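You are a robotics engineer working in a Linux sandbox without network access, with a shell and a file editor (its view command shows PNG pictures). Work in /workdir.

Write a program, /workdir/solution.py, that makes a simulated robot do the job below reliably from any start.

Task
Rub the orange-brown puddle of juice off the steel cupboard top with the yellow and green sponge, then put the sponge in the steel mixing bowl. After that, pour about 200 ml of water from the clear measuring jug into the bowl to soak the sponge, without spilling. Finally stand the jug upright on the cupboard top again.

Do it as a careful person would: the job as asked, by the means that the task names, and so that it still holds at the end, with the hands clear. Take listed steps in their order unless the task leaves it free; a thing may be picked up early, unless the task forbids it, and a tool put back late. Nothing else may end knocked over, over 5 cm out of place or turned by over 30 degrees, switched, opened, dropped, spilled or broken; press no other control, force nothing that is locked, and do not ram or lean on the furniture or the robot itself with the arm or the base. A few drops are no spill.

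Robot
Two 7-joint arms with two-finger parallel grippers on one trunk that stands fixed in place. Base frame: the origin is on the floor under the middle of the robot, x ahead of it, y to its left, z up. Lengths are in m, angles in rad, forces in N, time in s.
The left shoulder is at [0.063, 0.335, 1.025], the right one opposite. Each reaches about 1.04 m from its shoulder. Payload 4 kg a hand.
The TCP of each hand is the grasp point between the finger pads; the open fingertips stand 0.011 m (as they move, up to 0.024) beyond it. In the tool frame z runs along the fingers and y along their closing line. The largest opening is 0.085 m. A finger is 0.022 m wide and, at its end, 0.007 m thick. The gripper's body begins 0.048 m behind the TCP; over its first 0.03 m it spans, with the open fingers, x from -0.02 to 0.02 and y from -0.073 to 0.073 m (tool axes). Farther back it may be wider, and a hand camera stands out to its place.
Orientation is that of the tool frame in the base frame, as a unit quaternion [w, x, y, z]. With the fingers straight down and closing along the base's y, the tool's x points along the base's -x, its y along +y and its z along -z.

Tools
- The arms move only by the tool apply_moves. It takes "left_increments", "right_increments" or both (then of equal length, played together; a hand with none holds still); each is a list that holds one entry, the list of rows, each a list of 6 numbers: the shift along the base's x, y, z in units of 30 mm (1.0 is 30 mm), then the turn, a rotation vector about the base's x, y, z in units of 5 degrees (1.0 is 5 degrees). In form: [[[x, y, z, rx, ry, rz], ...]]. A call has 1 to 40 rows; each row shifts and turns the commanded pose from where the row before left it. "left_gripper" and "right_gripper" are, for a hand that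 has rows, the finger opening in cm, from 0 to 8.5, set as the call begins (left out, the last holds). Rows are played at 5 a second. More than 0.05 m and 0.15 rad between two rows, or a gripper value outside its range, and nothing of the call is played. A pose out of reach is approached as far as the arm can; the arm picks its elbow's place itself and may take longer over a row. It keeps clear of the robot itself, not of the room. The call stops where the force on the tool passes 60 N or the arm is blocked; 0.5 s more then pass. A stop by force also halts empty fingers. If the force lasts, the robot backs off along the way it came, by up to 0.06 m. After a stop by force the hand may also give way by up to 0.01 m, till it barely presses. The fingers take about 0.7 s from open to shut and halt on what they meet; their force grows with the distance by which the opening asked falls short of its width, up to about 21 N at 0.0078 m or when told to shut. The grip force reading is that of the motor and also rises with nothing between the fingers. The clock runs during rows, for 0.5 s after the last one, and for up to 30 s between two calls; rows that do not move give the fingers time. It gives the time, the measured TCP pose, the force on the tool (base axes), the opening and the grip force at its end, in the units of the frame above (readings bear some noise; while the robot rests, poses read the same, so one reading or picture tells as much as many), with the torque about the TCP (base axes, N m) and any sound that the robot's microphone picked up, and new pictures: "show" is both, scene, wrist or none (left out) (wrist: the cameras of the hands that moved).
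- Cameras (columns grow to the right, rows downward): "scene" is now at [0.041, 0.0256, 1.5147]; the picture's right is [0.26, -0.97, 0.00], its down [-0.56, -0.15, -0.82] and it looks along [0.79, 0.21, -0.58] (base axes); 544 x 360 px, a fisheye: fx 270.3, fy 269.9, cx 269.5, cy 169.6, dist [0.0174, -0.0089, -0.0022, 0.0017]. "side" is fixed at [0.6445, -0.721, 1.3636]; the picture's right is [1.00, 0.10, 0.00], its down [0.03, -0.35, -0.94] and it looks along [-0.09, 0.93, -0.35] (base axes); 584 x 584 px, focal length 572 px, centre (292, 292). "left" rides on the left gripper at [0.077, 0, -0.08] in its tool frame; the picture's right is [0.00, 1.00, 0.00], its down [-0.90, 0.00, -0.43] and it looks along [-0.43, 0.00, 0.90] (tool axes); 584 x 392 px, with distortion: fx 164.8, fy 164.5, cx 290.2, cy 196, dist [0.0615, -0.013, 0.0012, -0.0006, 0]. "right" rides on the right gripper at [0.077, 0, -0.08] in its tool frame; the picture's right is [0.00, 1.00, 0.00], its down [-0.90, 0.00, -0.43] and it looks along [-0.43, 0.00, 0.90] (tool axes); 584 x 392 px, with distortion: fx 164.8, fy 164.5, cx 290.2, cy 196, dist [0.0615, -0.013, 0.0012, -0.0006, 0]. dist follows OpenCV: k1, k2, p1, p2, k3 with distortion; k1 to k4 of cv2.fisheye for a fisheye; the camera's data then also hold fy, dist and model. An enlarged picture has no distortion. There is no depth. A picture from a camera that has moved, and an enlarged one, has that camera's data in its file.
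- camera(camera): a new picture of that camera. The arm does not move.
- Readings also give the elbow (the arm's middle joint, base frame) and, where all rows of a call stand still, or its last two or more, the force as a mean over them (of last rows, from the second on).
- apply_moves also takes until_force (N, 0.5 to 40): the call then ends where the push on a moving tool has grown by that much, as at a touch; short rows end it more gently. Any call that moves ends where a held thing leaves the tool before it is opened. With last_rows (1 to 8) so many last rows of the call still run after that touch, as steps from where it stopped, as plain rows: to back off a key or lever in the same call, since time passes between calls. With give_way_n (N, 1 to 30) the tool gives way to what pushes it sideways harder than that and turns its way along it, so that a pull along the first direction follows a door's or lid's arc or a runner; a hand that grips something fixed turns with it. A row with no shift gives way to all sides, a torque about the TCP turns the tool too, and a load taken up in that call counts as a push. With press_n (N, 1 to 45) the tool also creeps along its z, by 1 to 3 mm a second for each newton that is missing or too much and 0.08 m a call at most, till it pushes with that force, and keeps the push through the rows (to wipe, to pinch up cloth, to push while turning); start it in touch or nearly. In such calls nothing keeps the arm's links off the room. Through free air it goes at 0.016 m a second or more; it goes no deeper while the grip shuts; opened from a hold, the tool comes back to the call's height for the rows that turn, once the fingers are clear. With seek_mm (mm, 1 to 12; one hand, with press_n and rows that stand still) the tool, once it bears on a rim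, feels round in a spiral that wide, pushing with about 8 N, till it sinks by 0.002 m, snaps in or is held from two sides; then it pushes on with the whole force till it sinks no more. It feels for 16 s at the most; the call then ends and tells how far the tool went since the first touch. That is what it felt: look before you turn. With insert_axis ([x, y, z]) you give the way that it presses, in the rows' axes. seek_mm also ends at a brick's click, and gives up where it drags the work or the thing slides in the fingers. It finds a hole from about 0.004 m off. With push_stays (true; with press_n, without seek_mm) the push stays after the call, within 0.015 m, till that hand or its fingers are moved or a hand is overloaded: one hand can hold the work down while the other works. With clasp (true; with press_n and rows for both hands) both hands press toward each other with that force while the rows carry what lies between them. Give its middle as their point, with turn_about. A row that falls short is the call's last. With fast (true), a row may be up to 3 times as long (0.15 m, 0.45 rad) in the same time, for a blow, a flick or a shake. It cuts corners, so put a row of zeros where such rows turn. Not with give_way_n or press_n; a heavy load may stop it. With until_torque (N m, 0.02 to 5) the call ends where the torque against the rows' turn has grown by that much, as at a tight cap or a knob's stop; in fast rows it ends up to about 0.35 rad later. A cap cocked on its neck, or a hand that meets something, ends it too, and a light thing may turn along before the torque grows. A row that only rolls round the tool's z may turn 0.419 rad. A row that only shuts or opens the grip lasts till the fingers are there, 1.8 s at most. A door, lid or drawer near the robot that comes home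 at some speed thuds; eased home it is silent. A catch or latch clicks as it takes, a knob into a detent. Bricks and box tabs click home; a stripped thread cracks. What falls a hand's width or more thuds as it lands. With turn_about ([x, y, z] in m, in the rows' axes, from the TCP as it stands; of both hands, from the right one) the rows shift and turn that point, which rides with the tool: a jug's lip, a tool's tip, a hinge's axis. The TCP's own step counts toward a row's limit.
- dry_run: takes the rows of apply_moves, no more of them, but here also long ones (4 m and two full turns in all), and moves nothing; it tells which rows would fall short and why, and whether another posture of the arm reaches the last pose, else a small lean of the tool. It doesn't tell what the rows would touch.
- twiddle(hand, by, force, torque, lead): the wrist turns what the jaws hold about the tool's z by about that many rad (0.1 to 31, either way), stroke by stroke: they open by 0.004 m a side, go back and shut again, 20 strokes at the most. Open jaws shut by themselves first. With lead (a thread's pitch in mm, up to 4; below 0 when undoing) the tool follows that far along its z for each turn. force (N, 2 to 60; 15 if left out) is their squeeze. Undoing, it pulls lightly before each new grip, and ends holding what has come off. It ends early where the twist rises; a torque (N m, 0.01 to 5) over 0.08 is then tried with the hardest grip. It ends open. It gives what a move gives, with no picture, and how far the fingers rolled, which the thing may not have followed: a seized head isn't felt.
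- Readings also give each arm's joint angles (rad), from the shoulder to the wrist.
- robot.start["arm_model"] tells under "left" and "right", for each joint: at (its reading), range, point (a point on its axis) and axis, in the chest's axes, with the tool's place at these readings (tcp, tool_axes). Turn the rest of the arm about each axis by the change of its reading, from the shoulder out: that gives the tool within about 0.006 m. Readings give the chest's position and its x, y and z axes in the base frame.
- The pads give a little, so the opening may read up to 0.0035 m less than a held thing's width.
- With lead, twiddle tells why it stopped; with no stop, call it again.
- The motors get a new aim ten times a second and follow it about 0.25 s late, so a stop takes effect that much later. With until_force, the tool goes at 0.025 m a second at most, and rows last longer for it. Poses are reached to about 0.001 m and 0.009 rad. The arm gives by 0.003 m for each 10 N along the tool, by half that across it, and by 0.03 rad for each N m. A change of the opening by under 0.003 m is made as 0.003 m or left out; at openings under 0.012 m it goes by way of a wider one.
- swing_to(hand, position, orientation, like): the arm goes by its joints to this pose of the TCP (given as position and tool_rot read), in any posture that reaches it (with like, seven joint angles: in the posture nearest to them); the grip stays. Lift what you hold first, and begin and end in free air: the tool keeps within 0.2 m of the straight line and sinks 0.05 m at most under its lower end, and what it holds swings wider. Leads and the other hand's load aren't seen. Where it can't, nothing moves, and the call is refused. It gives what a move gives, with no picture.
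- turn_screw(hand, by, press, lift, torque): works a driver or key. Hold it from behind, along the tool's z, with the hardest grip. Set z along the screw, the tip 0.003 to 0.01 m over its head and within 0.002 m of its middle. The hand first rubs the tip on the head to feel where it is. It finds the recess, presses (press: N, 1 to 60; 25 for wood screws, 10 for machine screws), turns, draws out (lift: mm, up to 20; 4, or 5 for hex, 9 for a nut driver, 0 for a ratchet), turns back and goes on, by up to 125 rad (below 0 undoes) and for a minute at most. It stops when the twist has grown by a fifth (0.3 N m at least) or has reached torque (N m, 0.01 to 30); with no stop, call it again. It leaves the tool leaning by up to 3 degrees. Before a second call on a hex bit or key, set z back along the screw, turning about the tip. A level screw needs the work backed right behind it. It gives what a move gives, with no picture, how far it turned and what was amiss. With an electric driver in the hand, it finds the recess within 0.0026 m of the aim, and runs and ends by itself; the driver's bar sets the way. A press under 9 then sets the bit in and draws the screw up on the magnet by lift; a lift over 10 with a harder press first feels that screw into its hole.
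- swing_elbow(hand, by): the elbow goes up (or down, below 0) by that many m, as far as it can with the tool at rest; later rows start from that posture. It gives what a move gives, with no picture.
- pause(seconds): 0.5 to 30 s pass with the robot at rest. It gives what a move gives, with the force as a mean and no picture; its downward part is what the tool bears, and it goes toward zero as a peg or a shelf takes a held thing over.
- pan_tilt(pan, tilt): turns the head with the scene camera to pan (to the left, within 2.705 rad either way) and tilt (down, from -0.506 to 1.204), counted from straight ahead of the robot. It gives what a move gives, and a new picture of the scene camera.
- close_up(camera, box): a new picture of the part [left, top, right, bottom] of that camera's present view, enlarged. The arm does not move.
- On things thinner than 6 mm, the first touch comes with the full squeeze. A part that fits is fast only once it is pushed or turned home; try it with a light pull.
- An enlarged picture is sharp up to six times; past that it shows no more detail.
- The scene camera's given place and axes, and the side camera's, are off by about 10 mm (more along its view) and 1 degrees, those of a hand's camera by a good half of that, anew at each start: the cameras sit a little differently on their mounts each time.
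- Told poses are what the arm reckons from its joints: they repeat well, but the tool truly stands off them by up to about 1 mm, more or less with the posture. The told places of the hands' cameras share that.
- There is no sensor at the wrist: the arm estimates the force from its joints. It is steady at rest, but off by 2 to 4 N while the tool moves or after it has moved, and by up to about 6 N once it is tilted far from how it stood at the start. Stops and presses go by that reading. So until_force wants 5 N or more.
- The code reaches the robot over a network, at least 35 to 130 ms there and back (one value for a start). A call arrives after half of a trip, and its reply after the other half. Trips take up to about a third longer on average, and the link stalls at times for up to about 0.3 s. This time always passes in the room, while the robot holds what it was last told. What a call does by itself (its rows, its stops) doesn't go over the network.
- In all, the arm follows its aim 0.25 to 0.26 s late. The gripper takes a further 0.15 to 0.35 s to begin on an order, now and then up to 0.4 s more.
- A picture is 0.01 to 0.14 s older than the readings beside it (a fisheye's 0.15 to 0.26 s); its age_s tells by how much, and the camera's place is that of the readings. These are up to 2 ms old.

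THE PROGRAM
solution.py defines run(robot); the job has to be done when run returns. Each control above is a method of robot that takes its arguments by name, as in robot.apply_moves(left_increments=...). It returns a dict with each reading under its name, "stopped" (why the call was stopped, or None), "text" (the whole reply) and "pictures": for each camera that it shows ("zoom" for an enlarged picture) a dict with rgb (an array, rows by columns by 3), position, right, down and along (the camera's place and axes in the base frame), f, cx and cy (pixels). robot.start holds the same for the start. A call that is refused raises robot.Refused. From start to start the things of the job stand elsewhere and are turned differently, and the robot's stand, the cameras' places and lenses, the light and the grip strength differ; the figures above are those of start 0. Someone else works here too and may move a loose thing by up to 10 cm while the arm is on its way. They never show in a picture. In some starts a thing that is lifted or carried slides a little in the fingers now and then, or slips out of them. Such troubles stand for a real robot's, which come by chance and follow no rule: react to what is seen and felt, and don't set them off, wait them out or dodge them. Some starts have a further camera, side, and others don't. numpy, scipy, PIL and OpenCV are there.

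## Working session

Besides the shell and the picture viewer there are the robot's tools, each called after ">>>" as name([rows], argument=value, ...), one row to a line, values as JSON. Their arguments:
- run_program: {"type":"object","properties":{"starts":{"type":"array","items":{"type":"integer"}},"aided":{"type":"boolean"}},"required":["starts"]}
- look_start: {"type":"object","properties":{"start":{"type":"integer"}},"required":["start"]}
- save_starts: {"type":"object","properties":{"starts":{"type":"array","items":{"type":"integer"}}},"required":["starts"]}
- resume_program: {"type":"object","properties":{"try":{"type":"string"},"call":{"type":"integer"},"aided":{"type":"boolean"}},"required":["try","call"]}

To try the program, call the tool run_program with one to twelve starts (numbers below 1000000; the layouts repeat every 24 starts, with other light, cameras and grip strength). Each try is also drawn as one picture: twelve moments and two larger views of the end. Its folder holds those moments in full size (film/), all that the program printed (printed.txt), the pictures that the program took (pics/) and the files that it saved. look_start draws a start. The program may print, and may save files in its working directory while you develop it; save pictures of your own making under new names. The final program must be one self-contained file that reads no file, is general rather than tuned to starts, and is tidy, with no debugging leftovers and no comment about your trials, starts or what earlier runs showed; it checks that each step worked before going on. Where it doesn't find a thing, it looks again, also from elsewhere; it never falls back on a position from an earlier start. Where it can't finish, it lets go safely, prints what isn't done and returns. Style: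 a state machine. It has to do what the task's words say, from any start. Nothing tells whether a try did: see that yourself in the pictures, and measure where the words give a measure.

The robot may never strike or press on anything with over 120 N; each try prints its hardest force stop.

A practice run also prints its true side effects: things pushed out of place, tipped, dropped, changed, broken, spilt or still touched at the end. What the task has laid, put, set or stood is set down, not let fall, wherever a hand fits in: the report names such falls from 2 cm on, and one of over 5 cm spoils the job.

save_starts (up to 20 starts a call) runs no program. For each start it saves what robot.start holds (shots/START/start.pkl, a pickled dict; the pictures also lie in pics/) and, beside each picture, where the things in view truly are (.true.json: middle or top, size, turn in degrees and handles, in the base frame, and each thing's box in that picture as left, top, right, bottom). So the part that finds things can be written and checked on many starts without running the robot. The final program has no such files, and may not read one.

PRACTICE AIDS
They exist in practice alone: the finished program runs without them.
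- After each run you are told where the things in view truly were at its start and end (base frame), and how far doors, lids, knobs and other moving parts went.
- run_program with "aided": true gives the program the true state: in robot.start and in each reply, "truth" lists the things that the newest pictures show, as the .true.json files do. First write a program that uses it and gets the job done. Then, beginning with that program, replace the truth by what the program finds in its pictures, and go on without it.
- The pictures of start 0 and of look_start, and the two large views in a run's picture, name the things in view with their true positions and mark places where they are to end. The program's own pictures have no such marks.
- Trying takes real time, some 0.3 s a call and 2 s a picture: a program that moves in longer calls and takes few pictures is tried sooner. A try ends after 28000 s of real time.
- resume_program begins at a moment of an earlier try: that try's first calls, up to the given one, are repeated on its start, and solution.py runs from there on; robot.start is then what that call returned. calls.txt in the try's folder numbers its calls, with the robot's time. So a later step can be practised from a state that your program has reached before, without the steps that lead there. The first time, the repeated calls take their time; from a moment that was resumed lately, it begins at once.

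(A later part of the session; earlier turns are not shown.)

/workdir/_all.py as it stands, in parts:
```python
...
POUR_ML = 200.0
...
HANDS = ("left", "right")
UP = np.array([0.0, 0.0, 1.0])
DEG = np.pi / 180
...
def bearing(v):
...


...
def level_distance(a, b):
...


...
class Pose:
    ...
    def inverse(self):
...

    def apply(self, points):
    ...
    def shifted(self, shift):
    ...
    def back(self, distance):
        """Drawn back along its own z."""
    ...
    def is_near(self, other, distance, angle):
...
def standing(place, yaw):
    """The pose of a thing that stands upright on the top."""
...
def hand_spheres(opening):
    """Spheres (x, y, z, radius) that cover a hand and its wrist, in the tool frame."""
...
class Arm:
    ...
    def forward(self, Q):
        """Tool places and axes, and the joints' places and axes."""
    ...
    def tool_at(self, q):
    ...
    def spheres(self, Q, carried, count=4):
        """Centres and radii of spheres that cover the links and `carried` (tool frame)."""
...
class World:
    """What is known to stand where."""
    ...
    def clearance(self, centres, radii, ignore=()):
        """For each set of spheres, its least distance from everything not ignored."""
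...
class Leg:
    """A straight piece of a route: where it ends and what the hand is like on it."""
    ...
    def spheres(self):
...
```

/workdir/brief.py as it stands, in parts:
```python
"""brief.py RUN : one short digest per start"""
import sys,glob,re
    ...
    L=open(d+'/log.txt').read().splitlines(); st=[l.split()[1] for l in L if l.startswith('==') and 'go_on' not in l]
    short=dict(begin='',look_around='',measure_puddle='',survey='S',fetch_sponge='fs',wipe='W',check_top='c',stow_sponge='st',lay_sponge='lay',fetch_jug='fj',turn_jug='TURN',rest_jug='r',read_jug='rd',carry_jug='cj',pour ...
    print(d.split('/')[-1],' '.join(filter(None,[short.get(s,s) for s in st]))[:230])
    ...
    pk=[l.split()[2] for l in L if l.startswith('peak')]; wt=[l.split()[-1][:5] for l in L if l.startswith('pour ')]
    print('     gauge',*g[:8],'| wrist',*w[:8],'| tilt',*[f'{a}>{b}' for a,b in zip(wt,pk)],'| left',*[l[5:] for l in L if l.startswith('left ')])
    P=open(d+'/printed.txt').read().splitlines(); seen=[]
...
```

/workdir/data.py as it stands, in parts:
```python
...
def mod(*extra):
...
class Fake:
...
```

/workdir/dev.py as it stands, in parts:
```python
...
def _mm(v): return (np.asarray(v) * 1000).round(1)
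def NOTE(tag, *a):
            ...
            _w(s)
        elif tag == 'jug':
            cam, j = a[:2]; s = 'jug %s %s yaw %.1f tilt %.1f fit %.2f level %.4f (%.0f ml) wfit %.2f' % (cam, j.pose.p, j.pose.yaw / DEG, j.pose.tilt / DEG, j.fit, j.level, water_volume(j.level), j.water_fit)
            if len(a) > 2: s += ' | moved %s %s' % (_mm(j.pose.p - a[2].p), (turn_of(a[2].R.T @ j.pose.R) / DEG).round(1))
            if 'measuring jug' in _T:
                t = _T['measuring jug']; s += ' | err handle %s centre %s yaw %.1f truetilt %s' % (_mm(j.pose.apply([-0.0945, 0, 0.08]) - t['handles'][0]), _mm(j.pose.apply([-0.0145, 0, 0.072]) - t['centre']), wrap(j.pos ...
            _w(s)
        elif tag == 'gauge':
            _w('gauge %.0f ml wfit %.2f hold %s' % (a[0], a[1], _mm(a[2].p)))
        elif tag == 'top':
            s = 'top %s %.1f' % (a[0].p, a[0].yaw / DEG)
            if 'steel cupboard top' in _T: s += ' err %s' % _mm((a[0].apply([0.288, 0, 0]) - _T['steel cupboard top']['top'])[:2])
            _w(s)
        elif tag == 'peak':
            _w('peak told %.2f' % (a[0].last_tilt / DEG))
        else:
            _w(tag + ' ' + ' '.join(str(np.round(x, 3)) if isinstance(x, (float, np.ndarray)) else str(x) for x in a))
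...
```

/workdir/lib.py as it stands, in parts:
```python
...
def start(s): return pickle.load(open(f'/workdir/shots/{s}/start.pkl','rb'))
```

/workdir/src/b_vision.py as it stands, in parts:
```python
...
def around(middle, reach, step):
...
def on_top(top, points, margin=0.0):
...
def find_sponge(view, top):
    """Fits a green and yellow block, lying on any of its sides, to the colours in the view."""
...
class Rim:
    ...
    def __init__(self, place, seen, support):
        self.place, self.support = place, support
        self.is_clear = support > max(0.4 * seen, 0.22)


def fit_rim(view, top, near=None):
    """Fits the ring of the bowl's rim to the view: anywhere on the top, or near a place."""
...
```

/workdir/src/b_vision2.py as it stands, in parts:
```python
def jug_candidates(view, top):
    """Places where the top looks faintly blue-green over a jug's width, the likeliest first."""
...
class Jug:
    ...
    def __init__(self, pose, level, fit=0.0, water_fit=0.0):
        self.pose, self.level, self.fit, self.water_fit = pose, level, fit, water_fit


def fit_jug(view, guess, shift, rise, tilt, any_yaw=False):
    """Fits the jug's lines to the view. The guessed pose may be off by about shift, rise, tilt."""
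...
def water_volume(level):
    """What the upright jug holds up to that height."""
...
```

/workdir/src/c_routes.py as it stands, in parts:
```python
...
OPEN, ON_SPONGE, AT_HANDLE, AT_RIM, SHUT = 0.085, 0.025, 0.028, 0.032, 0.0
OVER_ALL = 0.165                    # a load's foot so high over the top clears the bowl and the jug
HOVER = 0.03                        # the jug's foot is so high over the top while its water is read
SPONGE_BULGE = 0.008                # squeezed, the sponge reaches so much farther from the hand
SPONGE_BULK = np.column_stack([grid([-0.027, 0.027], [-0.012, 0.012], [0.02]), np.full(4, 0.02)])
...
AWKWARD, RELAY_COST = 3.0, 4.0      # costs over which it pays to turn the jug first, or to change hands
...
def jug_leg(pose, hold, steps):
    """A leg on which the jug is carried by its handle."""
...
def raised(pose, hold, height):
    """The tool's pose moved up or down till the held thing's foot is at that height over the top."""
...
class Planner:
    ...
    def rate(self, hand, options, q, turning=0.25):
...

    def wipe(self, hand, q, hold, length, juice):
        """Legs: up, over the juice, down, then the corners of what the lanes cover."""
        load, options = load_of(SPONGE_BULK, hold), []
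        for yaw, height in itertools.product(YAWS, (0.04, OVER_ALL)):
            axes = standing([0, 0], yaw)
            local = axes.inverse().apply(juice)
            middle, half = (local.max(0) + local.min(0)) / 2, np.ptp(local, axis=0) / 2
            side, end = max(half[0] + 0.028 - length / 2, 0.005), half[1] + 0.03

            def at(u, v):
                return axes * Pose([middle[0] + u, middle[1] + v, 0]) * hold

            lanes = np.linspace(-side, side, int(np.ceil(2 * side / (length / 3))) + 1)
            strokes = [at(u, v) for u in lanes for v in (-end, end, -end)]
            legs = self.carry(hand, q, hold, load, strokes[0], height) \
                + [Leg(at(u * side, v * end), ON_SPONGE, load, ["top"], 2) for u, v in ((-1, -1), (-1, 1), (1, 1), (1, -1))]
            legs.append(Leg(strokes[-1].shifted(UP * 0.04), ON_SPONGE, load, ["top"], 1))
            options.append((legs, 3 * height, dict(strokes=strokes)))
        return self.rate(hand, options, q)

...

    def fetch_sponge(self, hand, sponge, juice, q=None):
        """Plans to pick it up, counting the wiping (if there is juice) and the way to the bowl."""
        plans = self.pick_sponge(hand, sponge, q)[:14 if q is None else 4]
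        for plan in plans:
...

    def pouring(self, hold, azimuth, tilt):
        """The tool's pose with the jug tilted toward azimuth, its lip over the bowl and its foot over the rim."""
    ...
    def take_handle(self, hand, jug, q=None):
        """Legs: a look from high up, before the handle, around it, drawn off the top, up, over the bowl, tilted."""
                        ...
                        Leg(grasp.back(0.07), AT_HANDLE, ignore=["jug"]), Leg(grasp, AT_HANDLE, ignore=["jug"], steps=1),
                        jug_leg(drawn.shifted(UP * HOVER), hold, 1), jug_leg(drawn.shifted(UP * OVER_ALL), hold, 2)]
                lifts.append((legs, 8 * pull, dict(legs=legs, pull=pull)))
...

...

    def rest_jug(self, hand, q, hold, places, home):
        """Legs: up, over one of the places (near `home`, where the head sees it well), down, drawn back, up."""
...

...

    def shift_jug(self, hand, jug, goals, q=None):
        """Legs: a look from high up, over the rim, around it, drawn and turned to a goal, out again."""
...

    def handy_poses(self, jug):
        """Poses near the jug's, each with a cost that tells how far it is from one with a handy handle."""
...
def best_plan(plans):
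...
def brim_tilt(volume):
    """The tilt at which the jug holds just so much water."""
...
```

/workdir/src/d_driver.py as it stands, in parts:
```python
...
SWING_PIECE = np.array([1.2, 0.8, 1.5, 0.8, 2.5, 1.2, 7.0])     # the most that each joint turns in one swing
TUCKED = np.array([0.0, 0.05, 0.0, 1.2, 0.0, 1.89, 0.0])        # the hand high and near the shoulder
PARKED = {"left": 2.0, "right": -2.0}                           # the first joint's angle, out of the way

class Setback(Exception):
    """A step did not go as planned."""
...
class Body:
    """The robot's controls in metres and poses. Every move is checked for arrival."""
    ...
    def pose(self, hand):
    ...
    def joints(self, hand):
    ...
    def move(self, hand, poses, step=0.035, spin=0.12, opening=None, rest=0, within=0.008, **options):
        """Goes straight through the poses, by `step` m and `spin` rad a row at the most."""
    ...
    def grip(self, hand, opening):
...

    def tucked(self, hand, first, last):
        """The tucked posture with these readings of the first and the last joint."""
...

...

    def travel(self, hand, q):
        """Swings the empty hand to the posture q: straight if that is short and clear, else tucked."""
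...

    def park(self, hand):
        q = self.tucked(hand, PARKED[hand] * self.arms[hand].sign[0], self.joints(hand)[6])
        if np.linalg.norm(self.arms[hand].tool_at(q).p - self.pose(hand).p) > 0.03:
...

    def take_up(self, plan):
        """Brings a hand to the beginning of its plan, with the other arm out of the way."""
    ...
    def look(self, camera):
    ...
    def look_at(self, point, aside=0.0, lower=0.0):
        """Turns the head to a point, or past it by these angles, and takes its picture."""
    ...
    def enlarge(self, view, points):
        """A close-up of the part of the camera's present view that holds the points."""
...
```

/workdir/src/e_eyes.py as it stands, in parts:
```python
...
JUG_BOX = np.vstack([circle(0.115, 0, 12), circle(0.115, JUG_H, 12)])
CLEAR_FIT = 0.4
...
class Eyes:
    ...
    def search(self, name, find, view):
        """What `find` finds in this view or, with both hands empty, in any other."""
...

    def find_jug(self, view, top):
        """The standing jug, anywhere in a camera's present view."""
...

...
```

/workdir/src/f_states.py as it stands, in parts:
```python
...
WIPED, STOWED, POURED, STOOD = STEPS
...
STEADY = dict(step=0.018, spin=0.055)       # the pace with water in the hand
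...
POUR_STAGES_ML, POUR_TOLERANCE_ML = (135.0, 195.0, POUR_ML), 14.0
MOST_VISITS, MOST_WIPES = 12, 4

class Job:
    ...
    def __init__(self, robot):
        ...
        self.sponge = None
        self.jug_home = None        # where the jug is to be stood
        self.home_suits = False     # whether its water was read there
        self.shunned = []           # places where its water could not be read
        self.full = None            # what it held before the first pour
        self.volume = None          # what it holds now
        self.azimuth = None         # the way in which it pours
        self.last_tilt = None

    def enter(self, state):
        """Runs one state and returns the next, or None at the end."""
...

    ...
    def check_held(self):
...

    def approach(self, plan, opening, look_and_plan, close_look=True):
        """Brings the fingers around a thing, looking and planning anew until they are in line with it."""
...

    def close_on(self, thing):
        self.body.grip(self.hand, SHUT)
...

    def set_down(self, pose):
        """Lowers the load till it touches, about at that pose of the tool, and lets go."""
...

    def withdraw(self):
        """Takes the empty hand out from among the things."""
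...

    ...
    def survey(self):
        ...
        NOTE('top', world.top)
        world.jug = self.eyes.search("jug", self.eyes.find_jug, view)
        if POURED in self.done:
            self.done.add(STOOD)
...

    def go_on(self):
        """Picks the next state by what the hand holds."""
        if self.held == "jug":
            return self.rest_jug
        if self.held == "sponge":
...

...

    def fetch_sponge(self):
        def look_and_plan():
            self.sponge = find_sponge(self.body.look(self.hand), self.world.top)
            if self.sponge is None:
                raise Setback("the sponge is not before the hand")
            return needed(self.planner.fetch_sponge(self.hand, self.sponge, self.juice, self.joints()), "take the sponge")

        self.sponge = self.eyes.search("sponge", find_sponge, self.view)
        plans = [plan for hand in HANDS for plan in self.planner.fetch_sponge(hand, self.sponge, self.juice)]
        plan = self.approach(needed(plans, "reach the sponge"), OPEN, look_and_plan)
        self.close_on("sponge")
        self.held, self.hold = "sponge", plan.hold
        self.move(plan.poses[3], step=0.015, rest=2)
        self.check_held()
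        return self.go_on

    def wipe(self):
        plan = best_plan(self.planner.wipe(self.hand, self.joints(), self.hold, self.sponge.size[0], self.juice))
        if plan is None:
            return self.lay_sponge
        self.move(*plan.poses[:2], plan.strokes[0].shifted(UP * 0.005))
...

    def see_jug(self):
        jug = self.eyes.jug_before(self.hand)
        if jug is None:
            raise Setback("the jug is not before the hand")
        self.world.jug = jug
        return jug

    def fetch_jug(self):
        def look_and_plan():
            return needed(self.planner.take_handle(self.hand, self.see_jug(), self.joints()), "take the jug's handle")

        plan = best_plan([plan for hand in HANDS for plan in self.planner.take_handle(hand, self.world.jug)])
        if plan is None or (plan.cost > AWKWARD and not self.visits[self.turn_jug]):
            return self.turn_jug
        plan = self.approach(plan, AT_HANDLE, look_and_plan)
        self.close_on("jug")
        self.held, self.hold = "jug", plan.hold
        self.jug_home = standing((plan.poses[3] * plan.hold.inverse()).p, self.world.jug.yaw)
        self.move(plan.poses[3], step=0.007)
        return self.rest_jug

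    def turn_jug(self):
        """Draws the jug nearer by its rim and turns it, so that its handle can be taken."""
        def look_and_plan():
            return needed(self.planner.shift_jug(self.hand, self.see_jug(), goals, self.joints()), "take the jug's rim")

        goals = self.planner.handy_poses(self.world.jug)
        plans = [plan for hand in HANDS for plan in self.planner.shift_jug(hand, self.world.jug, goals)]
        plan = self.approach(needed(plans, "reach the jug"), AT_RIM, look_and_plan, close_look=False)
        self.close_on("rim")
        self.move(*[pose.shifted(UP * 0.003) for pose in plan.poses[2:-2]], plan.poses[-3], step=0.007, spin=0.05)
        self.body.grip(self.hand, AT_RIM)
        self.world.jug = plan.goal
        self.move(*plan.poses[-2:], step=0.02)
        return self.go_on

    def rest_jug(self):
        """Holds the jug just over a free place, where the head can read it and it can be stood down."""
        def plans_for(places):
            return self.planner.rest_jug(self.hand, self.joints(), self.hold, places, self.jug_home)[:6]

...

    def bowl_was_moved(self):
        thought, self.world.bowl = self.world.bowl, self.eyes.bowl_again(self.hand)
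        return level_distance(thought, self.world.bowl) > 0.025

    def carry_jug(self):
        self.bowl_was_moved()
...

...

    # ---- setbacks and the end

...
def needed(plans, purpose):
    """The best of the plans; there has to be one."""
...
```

```bash
cd /workdir && python - <<'E'
def sub(path, old, new):
    s=open(path).read(); assert s.count(old)==1, (path, old, s.count(old)); open(path,'w').write(s.replace(old,new))
def cut(path, start, end, new):
    s=open(path).read(); a=s.index(start); b=s.index(end,a) if end else len(s); open(path,'w').write(s[:a]+new+s[b:])

sub('src/b_vision.py','max(0.4 * seen, 0.22)','max(0.4 * seen, 0.3)')
cut('src/e_eyes.py','    def find_jug',None,'''    def find_jug(self, view, top, guess=None):
        """The standing jug: about at the guessed pose, else anywhere in a camera's present view."""
        if guess is not None:
            jug = fit_jug(self.body.enlarge(view, guess.apply(JUG_BOX)), guess, 0.01, 0.002, 0.5 * DEG)
            NOTE('jug', view.camera, jug, guess)
            if jug.fit > CLEAR_FIT:
                return jug
        for place in jug_candidates(view, top):
            jug = fit_jug(self.body.enlarge(view, place + JUG_BOX), standing(place, 0), 0.012, 0.004, 1 * DEG, True)
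            NOTE('jug', view.camera, jug)
            if jug.fit > CLEAR_FIT:
                return jug
        return None

    def bowl_again(self, hand):
        """The bowl's place: where the head or that hand's camera sees it clearly, or two weaker signs agree."""
        thought = self.world.bowl
        rims = [fit_rim(view, self.world.top, thought) for view in (self.body.look_at(thought), self.body.look(hand))]
        rims.sort(key=lambda rim: -rim.support)
        for rim in rims:
            if rim.is_clear:
                return rim.place
        for place, witness in itertools.combinations([rim.place for rim in rims if rim.support > 0.15] + [thought], 2):
            if level_distance(place, witness) < 0.012:
                return place
        raise Setback("the bowl is not to be seen")
''')
sub('src/b_vision2.py','''        self.pose, self.level, self.fit, self.water_fit = pose, level, fit, water_fit
''','''        self.pose, self.level, self.fit, self.water_fit = pose, level, fit, water_fit
        self.upright = standing(pose.p, pose.yaw)
''')

cut('src/d_driver.py','    def tucked','    def travel','''    def tucked(self, hand, azimuth, roll):
        """The tucked posture that points that way, with this reading of the last joint."""
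        return np.append((np.append(azimuth, TUCKED) * self.arms[hand].sign[:6]), roll)

    def ways_up(self, hand, q):
        """Ways from the posture q to a tucked one: at once, or the arm first and then the wrist."""
        arm = self.arms[hand]
        azimuth = bearing(arm.forward(q[None])[2][0, 5] - arm.shoulder)
        tucked = self.tucked(hand, np.clip(azimuth, *sorted([PARKED[hand], -0.3 * PARKED[hand]])), q[6])
        return [[tucked], [np.append(tucked[:4], q[4:]), tucked]]

''')
sub('src/d_driver.py','np.array([0.0, 0.05, 0.0, 1.2, 0.0, 1.89, 0.0])        # the hand high and near the shoulder','np.array([0.05, 0.0, 1.2, 0.0, 1.89])                  # joints 2 to 6: the hand high and near the shoulder')
sub('src/d_driver.py',"# the first joint's angle, out of the way","# the azimuth in which a tucked arm is out of the way")
sub('src/d_driver.py','self.tucked(hand, PARKED[hand] * self.arms[hand].sign[0], self.joints(hand)[6])','self.tucked(hand, PARKED[hand], self.joints(hand)[6])')

cut('src/c_routes.py','    def rest_jug','    def shift_jug','''    def stand_jug(self, hand, q, hold, home):
        """Legs: up, over `home` or a bare place near it, down, drawn back, up."""
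        def options(places, yaws):
            for place, yaw in itertools.product(places, yaws):
                goal = standing(place, home.yaw + yaw)
                down = goal * hold
                legs = [jug_leg(raised(here, hold, OVER_ALL), hold, 1), jug_leg(down.shifted(UP * OVER_ALL), hold, 10),
                        jug_leg(down, hold, 3), Leg(down.back(0.07), AT_HANDLE, ignore=["jug"], steps=1),
                        Leg(down.back(0.12).shifted(UP * 0.085), AT_HANDLE, ignore=["jug"], steps=2)]
                yield legs, 6 * level_distance(place, home.p) + 0.5 * abs(yaw), dict(goal=goal)

        here = self.arms[hand].tool_at(q)
        bare = [p for p in self.world.bare if on_top(self.world.top, p, -0.13)]
        bare.sort(key=lambda p: level_distance(p, home.p))
        return self.rate(hand, options([home.p], [0]), q, 0.0) \\
            or self.rate(hand, options([home.p] + bare[:200:5], around(0, 80, 20) * DEG), q, 0.0)

''')
sub('src/c_routes.py','''HOVER = 0.03                        # the jug's foot is so high over the top while its water is read
''','')
sub('src/c_routes.py','drawn.shifted(UP * HOVER)','drawn.shifted(UP * 0.03)')

p='src/f_states.py'
cut(p,'        self.jug_home = None','    def enter','''        self.jug_home = None        # where the jug is to be stood
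        self.jug_goals = None       # poses to which it may be turned
        self.full = None            # what it held before the first pour
        self.volume = None          # what it held when it was last read
        self.azimuth = None         # the way in which it pours
        self.last_tilt = None       # how far it was tilted in the last pour
        self.just_poured = False    # whether that was since it was last read

''')
cut(p,'    def approach','    def close_on','''    def go_for(self, plan, opening):
        """Brings the plan's hand to where it first looks at the thing."""
        self.hand, self.opening = plan.hand, opening
        self.body.take_up(plan)
        self.body.grip(self.hand, opening)

    def reach_in(self, plan, close_look=True):
        """Puts the fingers around the thing if they are in line with it; else brings them in line for another look."""
        high, near, grasp = plan.poses[:3]
        last_look = near if close_look else high
        if self.pose().is_near(last_look, 0.012, 8 * DEG):
            self.move(near, rest=1, within=0.003)
            self.move(grasp, step=0.005, until_force=12, within=0.004)
            return True
        on_the_way = any(self.pose().is_near(pose, 0.04, 20 * DEG) for pose in (high, near))
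        self.move(last_look if on_the_way else high, rest=1)
        return False

''')
sub(p,'''self.eyes.search("jug", self.eyes.find_jug, view)
''','''self.eyes.search("jug", self.eyes.find_jug, view).upright
''')
sub(p,'''        if self.held == "jug":
            return self.rest_jug''','''        if self.held == "jug":
            return self.stand_jug''')
cut(p,'    def fetch_sponge','    def wipe','''    def fetch_sponge(self):
        sponge = self.eyes.search("sponge", find_sponge, self.view)
        plans = [plan for hand in HANDS for plan in self.planner.fetch_sponge(hand, sponge, self.juice)]
        self.go_for(needed(plans, "reach the sponge"), OPEN)
        return self.grip_sponge

    def grip_sponge(self):
        self.sponge = find_sponge(self.body.look(self.hand), self.world.top)
        if self.sponge is None:
            raise Setback("the sponge is not before the hand")
        plan = needed(self.planner.fetch_sponge(self.hand, self.sponge, self.juice, self.joints()), "take the sponge")
        if not self.reach_in(plan):
            return self.grip_sponge
        self.close_on("sponge")
        self.held, self.hold = "sponge", plan.hold
        self.move(plan.poses[3], step=0.015, rest=2)
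        self.check_held()
        return self.go_on

''')
cut(p,'    def see_jug','    # ---- setbacks','''    def see_jug(self):
        jug = self.eyes.find_jug(self.body.look(self.hand), self.world.top, self.world.jug)
        if jug is None:
            raise Setback("the jug is not before the hand")
        self.world.jug = jug.upright
        return jug

    def fetch_jug(self):
        plan = best_plan([plan for hand in HANDS for plan in self.planner.take_handle(hand, self.world.jug)])
        if plan is None or (plan.cost > AWKWARD and not self.visits[self.fetch_rim]):
            return self.fetch_rim
        self.go_for(plan, AT_HANDLE)
        return self.grip_jug

    def fetch_rim(self):
        self.jug_goals = self.planner.handy_poses(self.world.jug)
        plans = [plan for hand in HANDS for plan in self.planner.shift_jug(hand, self.world.jug, self.jug_goals)]
        if not plans and self.visits[self.fetch_rim] == 1:
            return self.fetch_jug
        self.go_for(needed(plans, "reach the jug"), AT_RIM)
        return self.turn_jug

    def turn_jug(self):
        """Draws the jug nearer by its rim and turns it, so that its handle can be taken."""
        jug = self.see_jug().upright
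        plan = needed(self.planner.shift_jug(self.hand, jug, self.jug_goals, self.joints()), "take the jug's rim")
        if not self.reach_in(plan, close_look=False):
            return self.turn_jug
        self.close_on("rim")
        self.move(*[pose.shifted(UP * 0.003) for pose in plan.poses[2:-2]], plan.poses[-3], step=0.007, spin=0.05)
        self.body.grip(self.hand, AT_RIM)
        self.world.jug = plan.goal
        self.move(*plan.poses[-2:], step=0.02)
        return self.go_on

    def grip_jug(self):
        """Reads the water in the standing jug and, while more is to be poured, takes it by its handle."""
        jug = self.see_jug()
        if jug.water_fit < CLEAR_FIT:
            raise Setback("the jug's water is not to be seen")
        self.volume, self.just_poured = water_volume(jug.level), False
        if self.last_tilt is None:
            self.full = self.volume
        NOTE('gauge', self.volume, jug.water_fit)
        if self.full - self.volume > POUR_ML - POUR_TOLERANCE_ML:
            self.done.add(POURED)
            self.withdraw()
            return self.go_on
        plan = needed(self.planner.take_handle(self.hand, jug.upright, self.joints()), "take the jug's handle")
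        if not self.reach_in(plan):
            return self.grip_jug
        self.close_on("jug")
        self.held, self.hold = "jug", plan.hold
        self.jug_home = standing((plan.poses[3] * plan.hold.inverse()).p, jug.upright.yaw)
        self.move(*plan.poses[3:5], step=0.01)
        return self.carry_jug

    def carry_jug(self):
        self.check_held()
        plan = needed(self.planner.pour(self.hand, self.joints(), self.hold), "pour with this grip")
        self.azimuth = plan.azimuth
        self.move(*plan.poses[:2], **STEADY)
        self.check_held()
        return self.carry_jug if self.bowl_was_moved() else self.pour

    def pour(self):
        """Tilts the jug till it holds no more than is to stay in it, and rights it again.

        The first pour stays well short. What it leaves tells how the tilt has to be corrected.
        """
        def tilt_to(end, **options):
            begin = (self.pose() * self.hold.inverse()).tilt
            self.move(*[self.planner.pouring(self.hold, self.azimuth, tilt)
                        for tilt in np.linspace(begin, end, int(abs(end - begin) / (3 * DEG)) + 2)], **options)

        late = 0.0 if self.last_tilt is None else max(self.last_tilt - brim_tilt(self.volume), -6 * DEG)
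        wanted = next(ml for ml in POUR_STAGES_ML if ml > self.full - self.volume + 30 or ml == POUR_ML)
        peak = brim_tilt(self.full - wanted) + late
        NOTE('pour', self.full, self.volume, wanted, late / DEG, peak / DEG)
        try:
            tilt_to(brim_tilt(self.volume) + late - 5 * DEG, **STEADY)
            tilt_to(peak - 1.2 * DEG, spin=0.015, rest=5)
            tilt_to(peak, spin=0.008, rest=18)
        finally:
            self.last_tilt, self.just_poured = (self.pose() * self.hold.inverse()).tilt, True
            NOTE('peak', self)
            tilt_to(0.0, **STEADY)
        return self.stand_jug

    def stand_jug(self):
        self.check_held()
        plan = needed(self.planner.stand_jug(self.hand, self.joints(), self.hold, self.jug_home), "stand the jug down")
        self.move(*plan.poses[:2], **STEADY)
        self.set_down(plan.poses[2])
        self.world.jug = plan.goal
        self.move(plan.poses[3], step=0.012, rest=1)
        if self.just_poured:
            return self.grip_jug
        self.withdraw()
        return self.go_on

''')
sub(p,'''    def withdraw(self):''','''    def bowl_was_moved(self):
        thought, self.world.bowl = self.world.bowl, self.eyes.bowl_again(self.hand)
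        return level_distance(thought, self.world.bowl) > 0.025

    def withdraw(self):''')
sub(p,'MOST_VISITS, MOST_WIPES = 12, 4','MOST_VISITS, MOST_WIPES = 20, 4')
sub('dev.py',"""'gauge %.0f ml wfit %.2f hold %s' % (a[0], a[1], _mm(a[2].p))""","""'gauge %.0f ml wfit %.2f' % (a[0], a[1])""")
sub('brief.py',"fetch_jug='fj',","fetch_jug='fj',grip_sponge='g',grip_jug='G',fetch_rim='fr',")
sub('brief.py',"'| wrist',*w[:8],","")
sub('brief.py',"*g[:8]","*g[:12]")
E
python build.py dev && python - <<'E'
import sys; sys.path.insert(0,'/workdir')
import data,cv2,numpy as np,pickle
M=data.mod(); from _all import *
np.set_printoptions(precision=2,suppress=True,linewidth=200)
for s in range(24):
    st=pickle.load(open(f'shots/{s}/start.pkl','rb')); b=Body(data.Fake(st),World())
    for h in HANDS:
        here=b.joints(h); arm=b.arms[h]; q=b.tucked(h,PARKED[h],here[6]); route=b.ways_up(h,here)[0]+[q]
        way=np.vstack([np.linspace(a,c,30) for a,c in zip([here]+route,route)]); c,r=arm.spheres(way,hand_spheres(0.085)); g=b.world.clearance(c,r)
        if g.min()<0.07 or s in (9,12): print(s,h,here,route[0],g.min().round(3),g.argmin())
E
```

```text
1845 lines
9 left [-1.46 -0.22 -1.04  1.31 -0.2   1.93 -2.79] [-0.    0.05  0.    1.2   0.    1.89 -2.79] 0.08 0
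9 right [ 0.82  0.46 -0.    0.64  0.    2.04  2.32] [ 0.6   0.05 -0.    1.2  -0.    1.89  2.32] 0.08 0
12 left [ 1.91 -0.17  1.18  1.29  0.17  1.91  2.47] [0.47 0.05 0.   1.2  0.   1.89 2.47] 0.08 0
12 right [ 0.62  0.19 -0.01  1.03  0.    1.92  2.51] [ 0.6   0.05 -0.    1.2  -0.    1.89  2.51] 0.08 0
```

>>> run_program(starts=[0,6,8,10,11,12,13,14,15,16,17,18], aided=true)

```text
start 0: the program ran to its end; ended at 258 s after 105 calls; force stops 0; side effects: none; picture: runs/024_start0/film.png
truly, at the start (base frame, m): sponge middle [0.732, -0.164, 0.916]; bowl top [0.556, 0.222, 0.904], turned 169.0 degrees; measuring jug middle [0.869, 0.178, 0.972], turned -50.0 degrees; steel mixing bowl middle [0.556, 0.222, 0.962], turned 169.0 degrees; steel cupboard top top [0.742, -0.05, 0.9], turned -90.0 degrees
truly, at the end (base frame, m): sponge middle [0.569, 0.235, 0.925]; bowl top [0.556, 0.222, 0.904], turned 169.0 degrees; measuring jug middle [0.795, 0.04, 0.972], turned -45.0 degrees; steel mixing bowl middle [0.556, 0.222, 0.962], turned 169.0 degrees; steel cupboard top top [0.742, -0.05, 0.9], turned -90.0 degrees
truly, parts that move: left steel cupboard sliding door slides from 0 (shut) to 640 (open) mm: 0 at the start, 0 to 0 on the way, 0 at the end
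Poured about 200 ml.

start 6: the program ran to its end; ended at 347 s after 141 calls; force stops 0; side effects: none; picture: runs/024_start6/film.png
truly, at the start (base frame, m): sponge middle [0.486, -0.219, 0.916]; bowl top [0.649, 0.309, 0.904], turned 18.0 degrees; measuring jug middle [0.769, -0.154, 0.972], turned -98.0 degrees; steel mixing bowl middle [0.649, 0.309, 0.962], turned 18.0 degrees; steel cupboard top top [0.742, -0.05, 0.9], turned -90.0 degrees
truly, at the end (base frame, m): sponge middle [0.651, 0.311, 0.92]; measuring jug middle [0.721, -0.102, 0.972], turned -92.0 degrees; steel mixing bowl middle [0.649, 0.309, 0.962], turned 18.0 degrees; steel cupboard top top [0.742, -0.05, 0.9], turned -90.0 degrees
truly, parts that move: right steel cupboard sliding door slides from 0 (shut) to 640 (open) mm: 0 at the start, 0 to 0 on the way, 0 at the end; left steel cupboard sliding door slides from 0 (shut) to 640 (open) mm: 0 at the start, 0 to 0 on the way, 0 at the end
carry_jug: the bowl is not to be seen
Poured about 201 ml.

start 8: the program ran to its end; ended at 371 s after 143 calls; force stops 0; side effects: none; picture: runs/024_start8/film.png
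truly, at the start (base frame, m): sponge middle [0.782, -0.199, 0.916]; bowl top [0.633, 0.38, 0.904], turned -60.0 degrees; measuring jug middle [0.842, -0.004, 0.972], turned 139.0 degrees; steel mixing bowl middle [0.633, 0.38, 0.962], turned -60.0 degrees; steel cupboard top top [0.792, 0.0, 0.9], turned -90.0 degrees; spray bottle trigger middle [0.861, -0.68, 1.125], turned to -0.0 degrees (shut 0.0, open 20.0)
truly, at the end (base frame, m): sponge middle [0.638, 0.381, 0.92]; bowl top [0.633, 0.38, 0.904], turned -60.0 degrees; measuring jug middle [0.843, -0.005, 0.972], turned 107.0 degrees; steel mixing bowl middle [0.633, 0.38, 0.962], turned -60.0 degrees; steel cupboard top top [0.792, 0.0, 0.9], turned -90.0 degrees
truly, parts that move: spray bottle trigger turns from 0 (shut) to 20 (open) degrees: -0 at the start, -0 to -0 on the way, -0 at the end; left steel cupboard sliding door slides from 0 (shut) to 640 (open) mm: 0 at the start, 0 to 0 on the way, 0 at the end
Poured about 204 ml.

start 10: the program ran to its end; ended at 340 s after 123 calls; force stops 0; side effects: none; picture: runs/024_start10/film.png
truly, at the start (base frame, m): sponge middle [0.547, -0.25, 0.916]; measuring jug middle [0.719, -0.135, 0.972], turned -62.0 degrees; steel mixing bowl middle [0.619, 0.409, 0.962], turned 98.0 degrees; steel cupboard top top [0.742, 0.0, 0.9], turned -90.0 degrees
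truly, at the end (base frame, m): sponge middle [0.63, 0.412, 0.922]; measuring jug middle [0.683, -0.123, 0.972], turned -101.0 degrees; steel mixing bowl middle [0.619, 0.409, 0.962], turned 98.0 degrees; steel cupboard top top [0.742, 0.0, 0.9], turned -90.0 degrees
truly, parts that move: right steel cupboard sliding door slides from 0 (shut) to 640 (open) mm: 0 at the start, 0 to 0 on the way, 0 at the end; left steel cupboard sliding door slides from 0 (shut) to 640 (open) mm: 0 at the start, 0 to 0 on the way, 0 at the end
Poured about 216 ml.

start 11: the program ran to its end; ended at 317 s after 124 calls; force stops 0; side effects: none; picture: runs/024_start11/film.png
truly, at the start (base frame, m): sponge middle [0.527, -0.414, 0.916]; measuring jug middle [0.866, -0.236, 0.972], turned -137.0 degrees; steel mixing bowl middle [0.701, 0.283, 0.962], turned -101.0 degrees; steel cupboard top top [0.742, -0.1, 0.9], turned -90.0 degrees
truly, at the end (base frame, m): sponge middle [0.704, 0.285, 0.92]; bowl top [0.701, 0.283, 0.904], turned -101.0 degrees; measuring jug middle [0.867, -0.231, 0.972], turned -133.0 degrees; steel mixing bowl middle [0.701, 0.283, 0.962], turned -101.0 degrees; steel cupboard top top [0.742, -0.1, 0.9], turned -90.0 degrees
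truly, parts that move: right steel cupboard sliding door slides from 0 (shut) to 640 (open) mm: 0 at the start, 0 to 0 on the way, 0 at the end
Poured about 204 ml.

start 12: the program ran to its end; ended at 323 s after 124 calls; force stops 0; side effects: none; picture: runs/024_start12/film.png
truly, at the start (base frame, m): sponge middle [0.56, -0.3, 0.916]; measuring jug middle [0.941, -0.079, 0.972], turned -50.0 degrees; steel mixing bowl middle [0.705, 0.345, 0.962], turned -178.0 degrees; steel cupboard top top [0.792, 0.0, 0.9], turned -90.0 degrees
truly, at the end (base frame, m): sponge middle [0.718, 0.348, 0.922]; bowl top [0.705, 0.345, 0.904], turned -178.0 degrees; measuring jug middle [0.853, -0.103, 0.972], turned -59.0 degrees; steel mixing bowl middle [0.705, 0.345, 0.962], turned -178.0 degrees; steel cupboard top top [0.792, 0.0, 0.9], turned -90.0 degrees
truly, parts that move: right steel cupboard sliding door slides from 0 (shut) to 640 (open) mm: 0 at the start, 0 to 0 on the way, 0 at the end; spray bottle trigger turns from 0 (shut) to 20 (open) degrees: -0 at the start, -0 to -0 on the way, -0 at the end
Poured about 196 ml.

start 13: the program ran to its end; ended at 315 s after 118 calls; force stops 0; side effects: none; picture: runs/024_start13/film.png
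truly, at the start (base frame, m): sponge middle [0.664, -0.197, 0.916]; bowl top [0.628, 0.191, 0.904], turned 34.0 degrees; measuring jug middle [0.928, -0.262, 0.972], turned -166.0 degrees; steel mixing bowl middle [0.628, 0.191, 0.962], turned 34.0 degrees; steel cupboard top top [0.792, -0.05, 0.9], turned -90.0 degrees
truly, at the end (base frame, m): sponge middle [0.635, 0.2, 0.922]; bowl top [0.628, 0.191, 0.904], turned 34.0 degrees; measuring jug middle [0.869, -0.267, 0.972], turned -131.0 degrees; steel mixing bowl middle [0.628, 0.191, 0.962], turned 34.0 degrees; steel cupboard top top [0.792, -0.05, 0.9], turned -90.0 degrees
truly, parts that move: left steel cupboard sliding door slides from 0 (shut) to 640 (open) mm: 0 at the start, 0 to 0 on the way, 0 at the end; spray bottle trigger turns from 0 (shut) to 20 (open) degrees: -0 at the start, -0 to -0 on the way, -0 at the end
Poured about 202 ml.

start 14: the program ran to its end; ended at 327 s after 128 calls; force stops 0; side effects: none; picture: runs/024_start14/film.png
truly, at the start (base frame, m): sponge middle [0.804, -0.231, 0.916]; bowl top [0.587, 0.351, 0.904], turned -74.0 degrees; measuring jug middle [0.961, -0.034, 0.972], turned -101.0 degrees; steel mixing bowl middle [0.587, 0.351, 0.962], turned -74.0 degrees; steel cupboard top top [0.742, 0.0, 0.9], turned -90.0 degrees
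truly, at the end (base frame, m): sponge middle [0.592, 0.354, 0.92]; bowl top [0.587, 0.351, 0.904], turned -74.0 degrees; measuring jug middle [0.862, -0.057, 0.972], turned -91.0 degrees; steel mixing bowl middle [0.587, 0.351, 0.962], turned -74.0 degrees; steel cupboard top top [0.742, 0.0, 0.9], turned -90.0 degrees
truly, parts that move: left steel cupboard sliding door slides from 0 (shut) to 640 (open) mm: 0 at the start, 0 to 0 on the way, 0 at the end
Poured about 195 ml.

start 15: the program ran to its end; ended at 333 s after 125 calls; force stops 0; side effects: none; picture: runs/024_start15/film.png
truly, at the start (base frame, m): sponge middle [0.528, -0.303, 0.916]; bowl top [0.591, 0.274, 0.904], turned 170.0 degrees; measuring jug middle [0.898, -0.091, 0.972], turned 121.0 degrees; steel mixing bowl middle [0.591, 0.274, 0.962], turned 170.0 degrees; steel cupboard top top [0.742, -0.05, 0.9], turned -90.0 degrees
truly, at the end (base frame, m): sponge middle [0.595, 0.275, 0.92]; bowl top [0.591, 0.274, 0.904], turned 170.0 degrees; measuring jug middle [0.893, -0.101, 0.972], turned 119.0 degrees; steel mixing bowl middle [0.591, 0.274, 0.962], turned 170.0 degrees; steel cupboard top top [0.742, -0.05, 0.9], turned -90.0 degrees
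truly, parts that move: right steel cupboard sliding door slides from 0 (shut) to 640 (open) mm: 0 at the start, 0 to 0 on the way, 0 at the end; left steel cupboard sliding door slides from 0 (shut) to 640 (open) mm: 0 at the start, 0 to 0 on the way, 0 at the end
Poured about 214 ml.

start 16: the program ran to its end; ended at 306 s after 115 calls; force stops 0; side effects: none; picture: runs/024_start16/film.png
truly, at the start (base frame, m): sponge middle [0.465, -0.592, 0.916]; measuring jug middle [0.626, -0.8, 0.972], turned 139.0 degrees; steel mixing bowl middle [0.709, -0.213, 0.962], turned 167.0 degrees; steel cupboard top top [0.525, -0.595, 0.9], turned -135.0 degrees
truly, at the end (base frame, m): sponge middle [0.714, -0.214, 0.92]; measuring jug middle [0.59, -0.69, 0.972], turned 118.0 degrees; steel mixing bowl middle [0.709, -0.213, 0.962], turned 167.0 degrees; steel cupboard top top [0.525, -0.595, 0.9], turned -135.0 degrees
truly, parts that move: left steel cupboard sliding door slides from 0 (shut) to 640 (open) mm: 0 at the start, 0 to 0 on the way, 0 at the end
Poured about 194 ml.

start 17: the program ran to its end; ended at 327 s after 123 calls; force stops 0; side effects: none; picture: runs/024_start17/film.png
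truly, at the start (base frame, m): sponge middle [0.781, -0.314, 0.916]; bowl top [0.634, 0.323, 0.904], turned -151.0 degrees; measuring jug middle [0.718, -0.129, 0.972], turned -48.0 degrees; steel mixing bowl middle [0.634, 0.323, 0.962], turned -151.0 degrees; steel cupboard top top [0.742, -0.1, 0.9], turned -90.0 degrees
truly, at the end (base frame, m): sponge middle [0.636, 0.327, 0.92]; bowl top [0.634, 0.323, 0.904], turned -151.0 degrees; measuring jug middle [0.714, -0.133, 0.972], turned -46.0 degrees; steel mixing bowl middle [0.634, 0.323, 0.962], turned -151.0 degrees; steel cupboard top top [0.742, -0.1, 0.9], turned -90.0 degrees
truly, parts that move: left steel cupboard sliding door slides from 0 (shut) to 640 (open) mm: 0 at the start, 0 to 0 on the way, 0 at the end; spray bottle trigger turns from 0 (shut) to 20 (open) degrees: -0 at the start, -0 to -0 on the way, -0 at the end
Poured about 213 ml.

start 18: the program ran to its end; ended at 319 s after 125 calls; force stops 0; side effects: none; picture: runs/024_start18/film.png
truly, at the start (base frame, m): sponge middle [0.713, -0.111, 0.916]; bowl top [0.574, 0.16, 0.904], turned 147.0 degrees; measuring jug middle [0.923, -0.102, 0.972], turned -180.0 degrees; steel mixing bowl middle [0.574, 0.16, 0.962], turned 147.0 degrees; steel cupboard top top [0.742, -0.1, 0.9], turned -90.0 degrees
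truly, at the end (base frame, m): sponge middle [0.585, 0.17, 0.924]; bowl top [0.574, 0.16, 0.904], turned 147.0 degrees; measuring jug middle [0.853, -0.103, 0.972], turned 157.0 degrees; steel mixing bowl middle [0.574, 0.16, 0.962], turned 147.0 degrees; steel cupboard top top [0.742, -0.1, 0.9], turned -90.0 degrees
truly, parts that move: left steel cupboard sliding door slides from 0 (shut) to 640 (open) mm: 0 at the start, 0 to 0 on the way, 0 at the end
Poured about 197 ml.
```

```bash
cd /workdir && cp -r src /tmp/src_024 && python brief.py 024; grep -h '^inhand' runs/024_start*/log.txt | awk '{print $2}' | sort | uniq -c; for s in 0 6 8 10 11 12 13 14 15 16 17 18; do echo -n "$s: "; grep '^inhand jug' runs/024_start$s/log.txt | sed 's/.*array(//; s/[(),]//g; s/  */ /g' | uniq | tr '\n' ';'; echo; done
```

```text
024_start0 S fs g g W c st S fj G G cj P sj G cj P sj G S fin
     gauge 576 579 457 379 | tilt 53.65>53.67 56.85>56.84 | left [] 1.0
024_start6 S fs g g W c st S fj G G cj REC sj S fj G G cj P sj G cj P sj G S fin
     gauge 504 512 498 502 353 301 | tilt 57.02>57.19 59.35>59.28 | left [] 1.0
     ! carry_jug: the bowl is not to be seen x1
024_start8 S fs g g W c st lay S fs g g st S fj fr TURN S fj G G cj P sj G cj P sj G S fin
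     gauge 604 610 492 406 | tilt 52.32>52.57 55.88>56.08 | left [] 1.0
024_start10 S fs g g W c st S fj fr TURN S fj G G cj P sj G cj P sj G S fin
     gauge 554 555 410 339 | tilt 54.69>54.95 57.18>57.57 | left [] 1.0
024_start11 S fs g g W c st lay S fs g g st S fj G G cj P sj G cj P sj G S fin
     gauge 621 605 488 401 | tilt 52.55>52.65 56.04>56.07 | left [] 1.0
024_start12 S fs g g W c st S fj fr TURN S fj G G cj P sj G cj P sj G S fin
     gauge 556 563 432 368 | tilt 54.31>54.36 57.15>57.09 | left [] 1.0
024_start13 S fs g g W c st S fj fr TURN S fj G G cj P sj G cj P sj G S fin
     gauge 469 476 318 274 | tilt 58.21>58.35 60.14>60.01 | left [] 1.0
024_start14 S fs g g W c st lay S fs g g st S fj G G cj P sj G G cj P sj G S fin
     gauge 551 557 417 417 363 | tilt 54.58>54.61 57.01>57.11 | left [] 1.0
024_start15 S fs g g W c st lay S fs g g st S fj G G cj P sj G cj P sj G S fin
     gauge 596 601 489 387 | tilt 52.71>52.73 56.29>56.46 | left [] 1.0
024_start16 S fs g g W c st S fj fr TURN S fj G G cj P sj G G cj P sj G S fin
     gauge 581 579 434 434 384 | tilt 53.66>53.71 55.89>55.89 | left [] 1.0
024_start17 S fs g g W c st lay S fs g g st S fj G G cj P sj G cj P sj G S fin
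     gauge 427 432 295 219 | tilt 60.27>60.09 63.01>63.22 | left [] 1.0
024_start18 S fs g g W c st S fj fr TURN S fj G G cj P sj G G cj P sj G S fin
     gauge 467 471 311 318 273 | tilt 58.45>58.25 60.29>60.46 | left [] 1.0
     50 jug
     36 sponge
0: [-22.9 3.3 20.2] 5;[-23. 1.4 19.6] 1;
6: [-22.2 2.1 18.8] 3;[-18. 1.8 27.4] 3;[-17.6 0.8 26.1] 1;
8: [-20.4 -0.4 23.7] 1;[-20.1 -1.2 24.1] 1;[-21.8 -0.3 26.3] 4;
10: [-20.9 1.3 19.6] 6;[-19.9 1.2 23.4] 1;
11: [-23.9 0.8 17.6] 1;[-22.5 0.3 21.7] 1;
12: [-23.3 0.3 19. ] 1;[-23.8 0.8 18.5] 1;
13: [-18.2 -0.8 27. ] 1;[-17.7 -0.6 27.7] 1;
14: [-19.7 0.2 31. ] 2;[-21.6 -0.5 21.1] 1;
15: [-21.4 -0.2 23.3] 1;[-20.6 -0.2 22.8] 1;[-20.2 -0.2 21.5] 0;
16: [-19.8 -0.9 33.8] 2;[-19.6 -0.3 31.5] 1;
17: [-22.4 0.3 16.5] 1;[-22.5 0.1 19. ] 1;
18: [-22.7 -0.5 22.8] 8;[-20.3 0.2 25. ] 3;
```

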